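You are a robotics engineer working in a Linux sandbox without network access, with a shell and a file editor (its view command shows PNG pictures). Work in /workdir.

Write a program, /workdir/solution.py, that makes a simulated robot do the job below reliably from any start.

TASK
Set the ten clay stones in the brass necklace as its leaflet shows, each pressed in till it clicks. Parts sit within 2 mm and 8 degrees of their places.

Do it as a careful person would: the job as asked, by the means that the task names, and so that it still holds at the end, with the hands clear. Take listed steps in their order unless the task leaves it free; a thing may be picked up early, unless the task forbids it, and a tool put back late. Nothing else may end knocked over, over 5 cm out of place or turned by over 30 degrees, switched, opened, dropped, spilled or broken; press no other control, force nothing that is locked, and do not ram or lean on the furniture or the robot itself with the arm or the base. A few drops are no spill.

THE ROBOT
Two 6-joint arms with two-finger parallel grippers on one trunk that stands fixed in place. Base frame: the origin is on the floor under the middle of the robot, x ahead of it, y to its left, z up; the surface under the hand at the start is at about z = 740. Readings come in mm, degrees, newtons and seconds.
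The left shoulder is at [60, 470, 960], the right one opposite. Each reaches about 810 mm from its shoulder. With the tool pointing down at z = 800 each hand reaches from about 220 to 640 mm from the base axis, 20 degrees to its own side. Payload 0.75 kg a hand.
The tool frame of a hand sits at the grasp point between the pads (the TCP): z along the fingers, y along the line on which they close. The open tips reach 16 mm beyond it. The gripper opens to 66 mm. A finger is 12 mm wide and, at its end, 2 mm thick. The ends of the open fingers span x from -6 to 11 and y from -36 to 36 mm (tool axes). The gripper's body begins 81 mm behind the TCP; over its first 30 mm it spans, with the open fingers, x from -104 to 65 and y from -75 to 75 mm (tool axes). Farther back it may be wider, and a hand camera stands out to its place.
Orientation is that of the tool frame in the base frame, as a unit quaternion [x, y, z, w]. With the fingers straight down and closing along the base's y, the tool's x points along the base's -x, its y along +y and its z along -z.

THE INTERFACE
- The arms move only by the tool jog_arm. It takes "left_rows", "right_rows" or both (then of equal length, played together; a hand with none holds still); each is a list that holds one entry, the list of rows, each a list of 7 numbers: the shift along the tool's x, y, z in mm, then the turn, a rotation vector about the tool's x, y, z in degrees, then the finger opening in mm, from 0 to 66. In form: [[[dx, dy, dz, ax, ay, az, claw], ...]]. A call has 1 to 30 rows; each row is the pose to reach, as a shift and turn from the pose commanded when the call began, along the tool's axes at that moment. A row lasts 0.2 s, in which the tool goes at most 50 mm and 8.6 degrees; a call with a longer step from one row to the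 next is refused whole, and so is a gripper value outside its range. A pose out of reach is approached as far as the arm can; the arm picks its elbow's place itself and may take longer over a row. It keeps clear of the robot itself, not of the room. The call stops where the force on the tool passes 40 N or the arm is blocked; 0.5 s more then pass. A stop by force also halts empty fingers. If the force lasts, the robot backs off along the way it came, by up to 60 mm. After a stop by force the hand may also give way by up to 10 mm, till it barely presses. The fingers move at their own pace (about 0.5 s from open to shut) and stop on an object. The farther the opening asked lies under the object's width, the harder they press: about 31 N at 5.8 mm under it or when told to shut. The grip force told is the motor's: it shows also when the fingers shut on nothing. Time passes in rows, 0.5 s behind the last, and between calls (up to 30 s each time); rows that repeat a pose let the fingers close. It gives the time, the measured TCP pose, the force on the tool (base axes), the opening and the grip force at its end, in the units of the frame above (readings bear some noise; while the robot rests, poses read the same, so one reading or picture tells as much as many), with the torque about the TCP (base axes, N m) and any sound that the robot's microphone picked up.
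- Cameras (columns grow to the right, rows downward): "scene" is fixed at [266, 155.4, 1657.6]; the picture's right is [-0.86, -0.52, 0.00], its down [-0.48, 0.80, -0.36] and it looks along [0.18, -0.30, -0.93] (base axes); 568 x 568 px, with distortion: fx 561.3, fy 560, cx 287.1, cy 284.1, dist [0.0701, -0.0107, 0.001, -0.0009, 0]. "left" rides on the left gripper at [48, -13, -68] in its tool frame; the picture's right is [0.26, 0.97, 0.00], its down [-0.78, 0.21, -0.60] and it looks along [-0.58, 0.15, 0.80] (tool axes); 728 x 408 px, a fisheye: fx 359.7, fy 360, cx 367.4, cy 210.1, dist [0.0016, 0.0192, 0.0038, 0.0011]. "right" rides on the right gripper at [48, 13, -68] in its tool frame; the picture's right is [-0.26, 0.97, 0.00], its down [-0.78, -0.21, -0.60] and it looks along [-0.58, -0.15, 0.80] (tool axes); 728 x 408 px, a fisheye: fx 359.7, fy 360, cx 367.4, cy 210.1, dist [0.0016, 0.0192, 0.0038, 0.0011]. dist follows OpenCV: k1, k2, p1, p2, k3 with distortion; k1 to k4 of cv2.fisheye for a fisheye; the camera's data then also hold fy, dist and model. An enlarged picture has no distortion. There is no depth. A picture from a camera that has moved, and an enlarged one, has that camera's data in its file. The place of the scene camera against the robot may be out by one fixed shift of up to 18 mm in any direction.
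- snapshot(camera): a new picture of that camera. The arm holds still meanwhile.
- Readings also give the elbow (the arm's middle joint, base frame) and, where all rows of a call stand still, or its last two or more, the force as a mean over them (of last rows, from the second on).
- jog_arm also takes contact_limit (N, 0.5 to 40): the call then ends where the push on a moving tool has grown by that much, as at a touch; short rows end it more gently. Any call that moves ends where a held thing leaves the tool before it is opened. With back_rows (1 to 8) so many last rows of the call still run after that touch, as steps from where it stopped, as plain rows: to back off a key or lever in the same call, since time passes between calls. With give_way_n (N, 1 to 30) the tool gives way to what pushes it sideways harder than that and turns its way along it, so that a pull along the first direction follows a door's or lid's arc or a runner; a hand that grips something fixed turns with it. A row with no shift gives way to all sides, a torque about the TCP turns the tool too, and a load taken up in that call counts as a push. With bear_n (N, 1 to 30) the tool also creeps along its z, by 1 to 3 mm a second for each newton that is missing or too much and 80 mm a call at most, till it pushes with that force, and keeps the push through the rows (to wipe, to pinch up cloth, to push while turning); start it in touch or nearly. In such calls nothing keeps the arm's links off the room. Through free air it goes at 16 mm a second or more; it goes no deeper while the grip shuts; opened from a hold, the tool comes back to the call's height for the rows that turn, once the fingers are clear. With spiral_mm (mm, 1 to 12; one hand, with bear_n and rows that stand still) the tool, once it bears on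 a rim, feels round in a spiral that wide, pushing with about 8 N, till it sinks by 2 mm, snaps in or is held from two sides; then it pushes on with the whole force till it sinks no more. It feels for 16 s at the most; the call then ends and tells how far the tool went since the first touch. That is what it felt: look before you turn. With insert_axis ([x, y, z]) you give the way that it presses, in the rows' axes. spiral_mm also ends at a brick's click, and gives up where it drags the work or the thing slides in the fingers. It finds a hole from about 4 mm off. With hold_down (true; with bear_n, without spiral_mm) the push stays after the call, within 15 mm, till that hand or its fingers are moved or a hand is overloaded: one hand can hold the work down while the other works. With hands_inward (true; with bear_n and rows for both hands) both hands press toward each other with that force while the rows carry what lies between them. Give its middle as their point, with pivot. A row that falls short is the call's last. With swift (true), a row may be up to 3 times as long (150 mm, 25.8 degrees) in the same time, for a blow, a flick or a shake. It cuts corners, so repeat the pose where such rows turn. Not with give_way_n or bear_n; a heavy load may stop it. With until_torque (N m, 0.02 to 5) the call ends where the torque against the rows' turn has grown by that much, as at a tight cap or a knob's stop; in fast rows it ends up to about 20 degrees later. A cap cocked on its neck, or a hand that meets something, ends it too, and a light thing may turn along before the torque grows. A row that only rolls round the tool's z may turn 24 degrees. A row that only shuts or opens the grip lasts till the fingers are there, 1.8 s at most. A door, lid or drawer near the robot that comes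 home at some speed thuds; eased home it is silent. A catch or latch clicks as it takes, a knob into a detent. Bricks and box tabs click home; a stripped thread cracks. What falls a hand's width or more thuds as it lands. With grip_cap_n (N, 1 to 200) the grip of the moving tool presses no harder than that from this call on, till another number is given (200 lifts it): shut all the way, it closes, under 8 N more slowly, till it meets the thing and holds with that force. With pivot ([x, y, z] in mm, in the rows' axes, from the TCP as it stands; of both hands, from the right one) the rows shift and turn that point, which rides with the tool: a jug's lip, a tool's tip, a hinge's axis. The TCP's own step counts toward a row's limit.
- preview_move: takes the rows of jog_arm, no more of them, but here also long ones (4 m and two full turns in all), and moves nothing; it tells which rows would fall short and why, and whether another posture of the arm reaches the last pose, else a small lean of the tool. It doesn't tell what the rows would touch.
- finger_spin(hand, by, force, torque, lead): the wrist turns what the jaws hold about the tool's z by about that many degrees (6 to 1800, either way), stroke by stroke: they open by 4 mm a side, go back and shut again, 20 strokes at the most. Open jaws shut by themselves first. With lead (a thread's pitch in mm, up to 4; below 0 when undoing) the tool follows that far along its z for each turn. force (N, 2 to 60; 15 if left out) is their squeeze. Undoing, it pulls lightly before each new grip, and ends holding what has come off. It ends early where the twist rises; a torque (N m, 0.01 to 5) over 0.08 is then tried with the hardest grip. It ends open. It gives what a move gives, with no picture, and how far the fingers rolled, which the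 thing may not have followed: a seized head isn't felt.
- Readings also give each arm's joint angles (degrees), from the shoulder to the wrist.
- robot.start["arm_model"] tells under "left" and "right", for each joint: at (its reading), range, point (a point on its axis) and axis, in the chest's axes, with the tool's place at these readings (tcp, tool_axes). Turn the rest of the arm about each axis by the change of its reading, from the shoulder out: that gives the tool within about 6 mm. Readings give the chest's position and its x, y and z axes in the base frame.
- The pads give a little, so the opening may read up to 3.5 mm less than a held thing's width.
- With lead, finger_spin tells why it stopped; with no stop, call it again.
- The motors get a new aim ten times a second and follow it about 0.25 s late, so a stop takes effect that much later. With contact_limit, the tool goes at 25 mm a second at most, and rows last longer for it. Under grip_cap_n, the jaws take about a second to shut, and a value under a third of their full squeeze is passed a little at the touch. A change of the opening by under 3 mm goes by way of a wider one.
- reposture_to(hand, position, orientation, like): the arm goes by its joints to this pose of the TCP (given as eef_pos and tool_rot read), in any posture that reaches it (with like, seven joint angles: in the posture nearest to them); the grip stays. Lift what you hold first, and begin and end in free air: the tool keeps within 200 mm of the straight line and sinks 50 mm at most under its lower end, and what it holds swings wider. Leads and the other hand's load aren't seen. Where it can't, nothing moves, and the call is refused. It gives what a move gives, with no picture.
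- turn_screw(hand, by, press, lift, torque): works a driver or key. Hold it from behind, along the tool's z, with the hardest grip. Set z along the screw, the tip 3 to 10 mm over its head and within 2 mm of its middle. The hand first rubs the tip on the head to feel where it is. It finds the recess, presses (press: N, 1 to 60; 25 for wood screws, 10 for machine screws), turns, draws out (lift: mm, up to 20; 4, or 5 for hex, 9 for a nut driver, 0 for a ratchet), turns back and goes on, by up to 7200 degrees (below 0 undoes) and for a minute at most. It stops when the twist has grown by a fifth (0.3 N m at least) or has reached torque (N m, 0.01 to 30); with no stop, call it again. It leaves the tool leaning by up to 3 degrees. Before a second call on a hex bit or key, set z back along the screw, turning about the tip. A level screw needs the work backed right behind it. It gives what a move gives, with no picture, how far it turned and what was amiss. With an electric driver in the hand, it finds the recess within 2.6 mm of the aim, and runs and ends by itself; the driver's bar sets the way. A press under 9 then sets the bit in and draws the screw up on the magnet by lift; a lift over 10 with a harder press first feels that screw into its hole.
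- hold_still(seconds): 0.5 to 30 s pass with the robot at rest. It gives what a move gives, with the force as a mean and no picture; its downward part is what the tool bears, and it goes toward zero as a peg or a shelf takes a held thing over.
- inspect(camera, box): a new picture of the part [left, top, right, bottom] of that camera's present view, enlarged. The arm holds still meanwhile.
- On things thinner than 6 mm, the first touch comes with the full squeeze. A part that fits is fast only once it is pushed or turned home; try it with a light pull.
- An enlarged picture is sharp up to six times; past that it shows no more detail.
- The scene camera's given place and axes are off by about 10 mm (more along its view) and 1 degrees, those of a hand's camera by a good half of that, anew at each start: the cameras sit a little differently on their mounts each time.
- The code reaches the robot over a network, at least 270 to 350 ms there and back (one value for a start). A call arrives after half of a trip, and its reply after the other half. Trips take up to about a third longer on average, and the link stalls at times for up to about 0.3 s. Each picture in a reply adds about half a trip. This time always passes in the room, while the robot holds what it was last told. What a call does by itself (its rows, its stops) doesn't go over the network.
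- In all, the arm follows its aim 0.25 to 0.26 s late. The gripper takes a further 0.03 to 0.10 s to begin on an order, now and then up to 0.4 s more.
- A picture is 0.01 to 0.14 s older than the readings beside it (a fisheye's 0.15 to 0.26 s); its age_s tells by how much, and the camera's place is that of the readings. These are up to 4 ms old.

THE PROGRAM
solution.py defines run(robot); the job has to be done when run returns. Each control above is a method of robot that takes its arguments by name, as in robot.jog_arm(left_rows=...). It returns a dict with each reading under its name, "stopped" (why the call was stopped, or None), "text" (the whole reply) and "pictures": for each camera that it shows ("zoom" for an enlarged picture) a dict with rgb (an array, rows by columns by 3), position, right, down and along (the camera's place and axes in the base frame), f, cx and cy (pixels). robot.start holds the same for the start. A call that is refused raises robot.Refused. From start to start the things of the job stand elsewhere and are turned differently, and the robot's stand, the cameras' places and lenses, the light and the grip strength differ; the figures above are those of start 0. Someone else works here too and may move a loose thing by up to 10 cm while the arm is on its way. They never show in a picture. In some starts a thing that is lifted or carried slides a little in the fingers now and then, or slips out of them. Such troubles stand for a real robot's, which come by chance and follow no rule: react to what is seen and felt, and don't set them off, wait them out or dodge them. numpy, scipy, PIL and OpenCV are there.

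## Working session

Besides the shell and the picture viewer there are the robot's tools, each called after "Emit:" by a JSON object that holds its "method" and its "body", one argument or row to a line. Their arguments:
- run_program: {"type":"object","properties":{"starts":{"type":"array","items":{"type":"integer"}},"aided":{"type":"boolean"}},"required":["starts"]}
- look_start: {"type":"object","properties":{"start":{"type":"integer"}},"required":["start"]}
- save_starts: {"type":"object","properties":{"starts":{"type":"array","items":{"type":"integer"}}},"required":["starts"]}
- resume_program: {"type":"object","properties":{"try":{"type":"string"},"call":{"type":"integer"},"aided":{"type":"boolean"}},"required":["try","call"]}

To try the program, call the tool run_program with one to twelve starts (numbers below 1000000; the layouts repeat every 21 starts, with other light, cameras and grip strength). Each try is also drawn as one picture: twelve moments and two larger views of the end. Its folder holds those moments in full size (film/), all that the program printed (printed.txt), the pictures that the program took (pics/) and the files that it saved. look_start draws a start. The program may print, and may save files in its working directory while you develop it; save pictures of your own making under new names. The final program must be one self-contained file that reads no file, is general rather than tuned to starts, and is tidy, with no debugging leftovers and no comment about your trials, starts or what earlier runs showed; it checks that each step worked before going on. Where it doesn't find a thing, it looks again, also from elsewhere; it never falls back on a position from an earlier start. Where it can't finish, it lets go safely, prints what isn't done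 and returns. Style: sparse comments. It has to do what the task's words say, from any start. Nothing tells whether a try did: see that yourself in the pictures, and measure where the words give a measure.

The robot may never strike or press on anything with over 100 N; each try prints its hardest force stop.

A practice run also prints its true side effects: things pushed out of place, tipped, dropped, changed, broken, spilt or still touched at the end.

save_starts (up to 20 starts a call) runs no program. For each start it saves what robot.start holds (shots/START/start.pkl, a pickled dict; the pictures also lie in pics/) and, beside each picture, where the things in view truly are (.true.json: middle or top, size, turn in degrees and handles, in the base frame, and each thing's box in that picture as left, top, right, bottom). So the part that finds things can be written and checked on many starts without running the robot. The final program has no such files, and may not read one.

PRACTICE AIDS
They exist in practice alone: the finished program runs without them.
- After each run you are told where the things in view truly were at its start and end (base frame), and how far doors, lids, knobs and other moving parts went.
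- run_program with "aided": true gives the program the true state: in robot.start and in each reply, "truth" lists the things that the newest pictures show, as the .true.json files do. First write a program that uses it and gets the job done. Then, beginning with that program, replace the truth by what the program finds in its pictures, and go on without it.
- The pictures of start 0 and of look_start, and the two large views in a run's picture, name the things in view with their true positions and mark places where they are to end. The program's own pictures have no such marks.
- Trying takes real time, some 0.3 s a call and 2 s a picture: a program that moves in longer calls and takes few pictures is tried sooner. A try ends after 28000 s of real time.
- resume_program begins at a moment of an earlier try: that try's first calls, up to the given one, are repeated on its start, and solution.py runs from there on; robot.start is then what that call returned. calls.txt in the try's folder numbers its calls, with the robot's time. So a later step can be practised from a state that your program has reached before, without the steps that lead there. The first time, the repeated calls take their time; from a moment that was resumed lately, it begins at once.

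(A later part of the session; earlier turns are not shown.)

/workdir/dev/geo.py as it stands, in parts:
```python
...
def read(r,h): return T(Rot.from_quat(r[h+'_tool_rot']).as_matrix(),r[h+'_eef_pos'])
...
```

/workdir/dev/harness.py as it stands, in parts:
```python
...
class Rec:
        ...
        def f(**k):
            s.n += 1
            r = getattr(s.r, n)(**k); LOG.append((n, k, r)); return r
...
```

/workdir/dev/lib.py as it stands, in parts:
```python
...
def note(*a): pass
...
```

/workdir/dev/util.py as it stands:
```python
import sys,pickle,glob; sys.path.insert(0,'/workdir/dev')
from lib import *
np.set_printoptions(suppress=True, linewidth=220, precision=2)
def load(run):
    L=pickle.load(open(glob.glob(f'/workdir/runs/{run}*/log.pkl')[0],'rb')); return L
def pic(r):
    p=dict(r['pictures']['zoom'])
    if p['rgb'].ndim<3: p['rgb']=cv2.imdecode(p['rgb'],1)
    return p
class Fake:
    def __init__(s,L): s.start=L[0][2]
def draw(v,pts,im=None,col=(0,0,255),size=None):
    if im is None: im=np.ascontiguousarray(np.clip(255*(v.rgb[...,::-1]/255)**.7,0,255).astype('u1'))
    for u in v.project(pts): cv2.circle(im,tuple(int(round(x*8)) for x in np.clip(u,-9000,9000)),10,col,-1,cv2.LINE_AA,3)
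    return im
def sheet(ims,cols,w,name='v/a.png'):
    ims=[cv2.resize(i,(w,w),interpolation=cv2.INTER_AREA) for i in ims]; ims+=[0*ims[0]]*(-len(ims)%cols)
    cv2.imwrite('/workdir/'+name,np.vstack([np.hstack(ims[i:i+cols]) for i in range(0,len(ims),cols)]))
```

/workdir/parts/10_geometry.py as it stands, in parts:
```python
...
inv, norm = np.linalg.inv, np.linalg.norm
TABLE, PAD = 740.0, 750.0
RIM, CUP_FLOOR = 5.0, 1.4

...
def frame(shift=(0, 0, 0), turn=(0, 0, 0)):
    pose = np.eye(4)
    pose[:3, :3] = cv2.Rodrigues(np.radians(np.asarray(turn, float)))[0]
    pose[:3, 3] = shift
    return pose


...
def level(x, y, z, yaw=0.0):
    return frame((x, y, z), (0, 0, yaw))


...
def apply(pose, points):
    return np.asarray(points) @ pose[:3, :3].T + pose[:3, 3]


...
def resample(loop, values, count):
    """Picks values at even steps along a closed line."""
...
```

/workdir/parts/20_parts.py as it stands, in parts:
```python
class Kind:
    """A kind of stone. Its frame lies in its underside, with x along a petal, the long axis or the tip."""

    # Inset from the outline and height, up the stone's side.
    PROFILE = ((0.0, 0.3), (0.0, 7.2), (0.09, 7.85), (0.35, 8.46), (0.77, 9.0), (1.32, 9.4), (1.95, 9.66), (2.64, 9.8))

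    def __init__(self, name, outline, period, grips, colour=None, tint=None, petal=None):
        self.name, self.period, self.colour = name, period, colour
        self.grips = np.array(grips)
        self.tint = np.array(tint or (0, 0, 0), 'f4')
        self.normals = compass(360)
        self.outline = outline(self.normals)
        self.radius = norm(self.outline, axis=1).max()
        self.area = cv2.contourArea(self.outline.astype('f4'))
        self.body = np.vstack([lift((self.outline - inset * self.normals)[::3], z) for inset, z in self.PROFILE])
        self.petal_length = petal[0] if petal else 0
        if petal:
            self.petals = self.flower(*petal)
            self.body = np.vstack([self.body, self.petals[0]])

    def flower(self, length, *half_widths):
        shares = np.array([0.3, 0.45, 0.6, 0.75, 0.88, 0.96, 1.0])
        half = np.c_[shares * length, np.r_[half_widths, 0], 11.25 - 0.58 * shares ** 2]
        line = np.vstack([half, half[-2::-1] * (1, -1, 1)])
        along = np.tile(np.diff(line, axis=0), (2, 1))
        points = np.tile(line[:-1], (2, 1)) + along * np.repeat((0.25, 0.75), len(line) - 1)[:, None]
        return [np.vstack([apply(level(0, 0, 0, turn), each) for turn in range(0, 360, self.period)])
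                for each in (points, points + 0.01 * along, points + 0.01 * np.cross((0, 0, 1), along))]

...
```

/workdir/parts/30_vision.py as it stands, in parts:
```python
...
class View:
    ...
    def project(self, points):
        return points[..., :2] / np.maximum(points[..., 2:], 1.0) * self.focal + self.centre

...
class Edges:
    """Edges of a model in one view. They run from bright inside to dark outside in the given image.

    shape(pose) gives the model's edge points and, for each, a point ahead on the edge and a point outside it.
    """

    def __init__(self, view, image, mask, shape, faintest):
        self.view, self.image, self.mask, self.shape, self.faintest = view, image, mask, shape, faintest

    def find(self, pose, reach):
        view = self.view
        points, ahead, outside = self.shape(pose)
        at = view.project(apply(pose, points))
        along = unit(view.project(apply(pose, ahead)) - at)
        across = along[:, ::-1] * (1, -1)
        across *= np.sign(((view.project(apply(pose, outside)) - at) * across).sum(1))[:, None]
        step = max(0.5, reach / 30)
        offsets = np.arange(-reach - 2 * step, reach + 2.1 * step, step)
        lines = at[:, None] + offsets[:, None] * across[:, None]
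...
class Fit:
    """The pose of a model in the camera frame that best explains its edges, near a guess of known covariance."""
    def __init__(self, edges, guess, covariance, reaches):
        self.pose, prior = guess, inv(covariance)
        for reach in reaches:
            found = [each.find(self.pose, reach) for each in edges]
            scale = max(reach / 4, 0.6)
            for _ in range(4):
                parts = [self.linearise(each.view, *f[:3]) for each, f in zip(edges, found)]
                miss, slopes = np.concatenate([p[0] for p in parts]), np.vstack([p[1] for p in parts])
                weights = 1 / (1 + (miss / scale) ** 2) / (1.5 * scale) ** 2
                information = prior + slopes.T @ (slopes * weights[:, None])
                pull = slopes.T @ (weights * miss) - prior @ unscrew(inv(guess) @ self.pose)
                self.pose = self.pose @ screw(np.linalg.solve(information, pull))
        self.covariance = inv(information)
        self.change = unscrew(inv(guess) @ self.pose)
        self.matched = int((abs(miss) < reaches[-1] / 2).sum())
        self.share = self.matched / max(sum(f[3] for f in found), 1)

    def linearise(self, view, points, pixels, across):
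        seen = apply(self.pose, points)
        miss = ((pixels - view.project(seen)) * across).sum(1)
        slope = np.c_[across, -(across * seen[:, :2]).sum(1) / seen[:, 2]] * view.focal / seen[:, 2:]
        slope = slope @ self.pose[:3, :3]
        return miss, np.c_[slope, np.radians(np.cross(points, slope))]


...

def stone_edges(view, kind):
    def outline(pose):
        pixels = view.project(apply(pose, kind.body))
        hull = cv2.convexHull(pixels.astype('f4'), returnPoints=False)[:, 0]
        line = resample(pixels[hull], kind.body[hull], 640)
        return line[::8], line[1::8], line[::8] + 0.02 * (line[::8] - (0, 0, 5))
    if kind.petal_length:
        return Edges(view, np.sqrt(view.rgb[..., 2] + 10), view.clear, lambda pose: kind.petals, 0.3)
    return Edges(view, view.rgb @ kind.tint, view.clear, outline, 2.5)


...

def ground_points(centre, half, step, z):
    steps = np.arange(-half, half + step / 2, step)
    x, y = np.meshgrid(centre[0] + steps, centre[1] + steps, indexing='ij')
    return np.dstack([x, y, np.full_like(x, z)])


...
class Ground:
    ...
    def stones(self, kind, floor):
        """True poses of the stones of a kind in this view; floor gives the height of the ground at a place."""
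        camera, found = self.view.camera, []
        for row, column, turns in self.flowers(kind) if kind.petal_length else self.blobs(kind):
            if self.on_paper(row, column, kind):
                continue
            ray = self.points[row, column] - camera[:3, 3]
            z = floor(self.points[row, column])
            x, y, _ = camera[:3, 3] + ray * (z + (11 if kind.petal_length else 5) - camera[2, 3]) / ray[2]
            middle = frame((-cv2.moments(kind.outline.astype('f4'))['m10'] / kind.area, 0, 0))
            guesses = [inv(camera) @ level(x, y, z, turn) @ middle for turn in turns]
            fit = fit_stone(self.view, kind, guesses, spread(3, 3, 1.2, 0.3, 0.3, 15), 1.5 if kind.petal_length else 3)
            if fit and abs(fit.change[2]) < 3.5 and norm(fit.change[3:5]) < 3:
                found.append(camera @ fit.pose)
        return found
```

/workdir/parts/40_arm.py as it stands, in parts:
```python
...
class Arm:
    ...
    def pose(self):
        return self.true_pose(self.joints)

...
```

```bash
cd /workdir && cp -r parts parts_v0 && python3 - <<'E'
import re
def sub(f,a,b):
    s=open(f).read(); assert a in s,(f,a); open(f,'w').write(s.replace(a,b))
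sub('parts/10_geometry.py','RIM, CUP_FLOOR = 5.0, 1.4','RIM, CUP_FLOOR = 5.0, 1.6')
sub('parts/20_parts.py',"((0.0, 0.3), (0.0, 7.2), (0.09, 7.85), (0.35, 8.46), (0.77, 9.0), (1.32, 9.4), (1.95, 9.66), (2.64, 9.8))",
 "((0.0, 0.9), (0.0, 7.8), (0.09, 8.45), (0.35, 9.07), (0.77, 9.6), (1.32, 10.0), (1.95, 10.27), (2.64, 10.36))")
sub('parts/20_parts.py','11.25 - 0.58','11.85 - 0.58')
sub('parts/20_parts.py',"""        self.area = cv2.contourArea(self.outline.astype('f4'))
""","""        self.area = cv2.contourArea(self.outline.astype('f4'))
        self.middle = np.array([cv2.moments(self.outline.astype('f4'))['m10'] / self.area, 0, 0])
""")
sub('parts/30_vision.py',"""            middle = frame((-cv2.moments(kind.outline.astype('f4'))['m10'] / kind.area, 0, 0))
            guesses = [inv(camera) @ level(x, y, z, turn) @ middle for turn in turns]
""","""            guesses = [inv(camera) @ level(x, y, z, turn) @ frame(-kind.middle) for turn in turns]
""")
sub('parts/30_vision.py','''a point ahead on the edge and a point outside it.
    """

    def __init__(self, view, image, mask, shape, faintest):
        self.view, self.image, self.mask, self.shape, self.faintest = view, image, mask, shape, faintest
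''','''a point ahead on the edge and a point outside it.
    Points between the heights in wall tell nothing about the model's height.
    """

    def __init__(self, view, image, mask, shape, faintest, wall=(0, 0)):
        self.view, self.image, self.mask = view, image, mask
        self.shape, self.faintest, self.wall = shape, faintest, wall
''')
sub('parts/30_vision.py','self.linearise(each.view, *f[:3])','self.linearise(each, *f[:3])')
sub('parts/30_vision.py','''    def linearise(self, view, points, pixels, across):
        seen = apply(self.pose, points)
''','''    def linearise(self, edges, points, pixels, across):
        view, seen = edges.view, apply(self.pose, points)
''')
sub('parts/30_vision.py','''        slope = slope @ self.pose[:3, :3]
''','''        slope = slope @ self.pose[:3, :3]
        slope[(points[:, 2] > edges.wall[0]) & (points[:, 2] < edges.wall[1]), 2] = 0
''')
s=open('parts/30_vision.py').read()
a=s.index('def stone_edges'); b=s.index('def ground_points')
s=s[:a]+'''def stone_edges(view, kind, mask, necklace):
    """Petals or outline of a stone. With the necklace's pose given, what lies below its rims is hidden."""
    def outline(pose):
        body = kind.body.copy()
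        if necklace is not None:
            body[:, 2] += np.maximum(RIM - apply(inv(necklace) @ pose, body)[:, 2], 0)
        pixels = view.project(apply(pose, body))
        hull = cv2.convexHull(pixels.astype('f4'), returnPoints=False)[:, 0]
        line = resample(pixels[hull], body[hull], 960)
        return line[::8], line[1::8], line[::8] + 0.02 * (line[::8] - (0, 0, 6))
    if kind.petal_length:
        return Edges(view, np.sqrt(view.rgb[..., 2] + 10), mask, lambda pose: kind.petals, 0.3)
    return Edges(view, view.rgb @ kind.tint, mask, outline, 2.5, (1.0, 7.0))


def fit_stone(view, kind, guesses, covariance, reach, mask=None, necklace=None):
    """The best fit of a stone from guesses in the camera frame, each right within reach. None if there is none."""
    edges = stone_edges(view, kind, view.clear if mask is None else mask, necklace)
    scale = view.focal / guesses[0][2, 3]
    reaches = np.maximum(np.geomspace(reach, 0.45, 4) * scale, 2)
    fit = max((Fit([edges], guess, covariance, reaches) for guess in guesses), key=lambda each: each.matched)
    note('stonefit', kind.name, fit.pose, fit.matched, fit.share, guesses, necklace)  #dev
    return fit if fit.matched >= 30 and fit.share > 0.7 else None


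'''+s[b:]
open('parts/30_vision.py','w').write(s)
E
cd dev; python3 - <<'E'
from util import *
L=load('010')
for n,k,r in L:
    if n=='inspect': p=r['pictures']['zoom']; print(k,{x:(p[x] if x!='rgb' else pic(r)['rgb'].shape) for x in p}); 
    if n=='inspect' and k['box'][0]==200: break
E
```

```text
{'camera': 'right', 'box': [160, 0, 568, 408]} {'position': array([ 321.3, -350.1,  950.4]), 'right': array([ 0.09,  1.  , -0.  ]), 'down': array([ 0.8 , -0.07,  0.6 ]), 'along': array([ 0.6 , -0.05, -0.8 ]), 'f': 501.9, 'cx': 371.6, 'cy': 377.5, 'age_s': 0.191, 'rgb': (728, 728, 3)}
{'camera': 'right', 'box': [160, 0, 568, 408]} {'position': array([ 321. , -350. ,  950.1]), 'right': array([ 0.09,  1.  , -0.  ]), 'down': array([ 0.8 , -0.07,  0.6 ]), 'along': array([ 0.6 , -0.05, -0.8 ]), 'f': 501.9, 'cx': 371.6, 'cy': 377.5, 'age_s': 0.178, 'rgb': (728, 728, 3)}
{'camera': 'right', 'box': [160, 0, 568, 408]} {'position': array([ 316.2, -177. ,  992.1]), 'right': array([-0.54,  0.84,  0.02]), 'down': array([0.64, 0.4 , 0.66]), 'along': array([ 0.55,  0.36, -0.75]), 'f': 501.9, 'cx': 371.6, 'cy': 377.5, 'age_s': 0.182, 'rgb': (728, 728, 3)}
{'camera': 'right', 'box': [160, 0, 568, 408]} {'position': array([363.2, -39.9, 901.1]), 'right': array([0.12, 0.99, 0.  ]), 'down': array([ 0.64, -0.08,  0.76]), 'along': array([ 0.76, -0.09, -0.65]), 'f': 501.9, 'cx': 371.6, 'cy': 377.5, 'age_s': 0.202, 'rgb': (728, 728, 3)}
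{'camera': 'right', 'box': [160, 0, 568, 408]} {'position': array([ 491. , -157.2,  912.8]), 'right': array([-0.99,  0.15, -0.02]), 'down': array([0.1 , 0.77, 0.62]), 'along': array([ 0.11,  0.61, -0.78]), 'f': 501.9, 'cx': 371.6, 'cy': 377.5, 'age_s': 0.184, 'rgb': (728, 728, 3)}
{'camera': 'right', 'box': [160, 0, 568, 408]} {'position': array([ 442. , -316.7,  863.9]), 'right': array([-0.28,  0.96, -0.06]), 'down': array([0.75, 0.26, 0.61]), 'along': array([ 0.6 ,  0.13, -0.79]), 'f': 501.9, 'cx': 371.6, 'cy': 377.5, 'age_s': 0.185, 'rgb': (728, 728, 3)}
{'camera': 'right', 'box': [225, 30, 505, 310]} {'position': array([ 435. , -319.3,  832.2]), 'right': array([-0.48,  0.88, -0.04]), 'down': array([0.66, 0.38, 0.65]), 'along': array([ 0.58,  0.29, -0.76]), 'f': 810.7, 'cx': 370.8, 'cy': 476.3, 'age_s': 0.209, 'rgb': (728, 728, 3)}
{'camera': 'right', 'box': [225, 30, 505, 310]} {'position': array([ 435.1, -318.6,  824.6]), 'right': array([-0.48,  0.88, -0.03]), 'down': array([0.65, 0.38, 0.65]), 'along': array([ 0.59,  0.29, -0.76]), 'f': 810.7, 'cx': 370.8, 'cy': 476.3, 'age_s': 0.193, 'rgb': (728, 728, 3)}
{'camera': 'right', 'box': [225, 30, 505, 310]} {'position': array([ 435.4, -318.6,  823.7]), 'right': array([-0.48,  0.88, -0.04]), 'down': array([0.65, 0.38, 0.66]), 'along': array([ 0.59,  0.29, -0.75]), 'f': 810.7, 'cx': 370.8, 'cy': 476.3, 'age_s': 0.197, 'rgb': (728, 728, 3)}
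{'camera': 'right', 'box': [225, 30, 505, 310]} {'position': array([ 435.3, -316.3,  848.6]), 'right': array([-0.47,  0.88, -0.03]), 'down': array([0.65, 0.37, 0.66]), 'along': array([ 0.6 ,  0.29, -0.75]), 'f': 810.7, 'cx': 370.8, 'cy': 476.3, 'age_s': 0.187, 'rgb': (728, 728, 3)}
{'camera': 'right', 'box': [200, 0, 528, 328]} {'position': array([401.6, -61.9, 840.1]), 'right': array([-0.52,  0.85, -0.06]), 'down': array([0.62, 0.42, 0.67]), 'along': array([ 0.6 ,  0.31, -0.74]), 'f': 653.6, 'cx': 372.8, 'cy': 477.8, 'age_s': 0.181, 'rgb': (728, 728, 3)}
```

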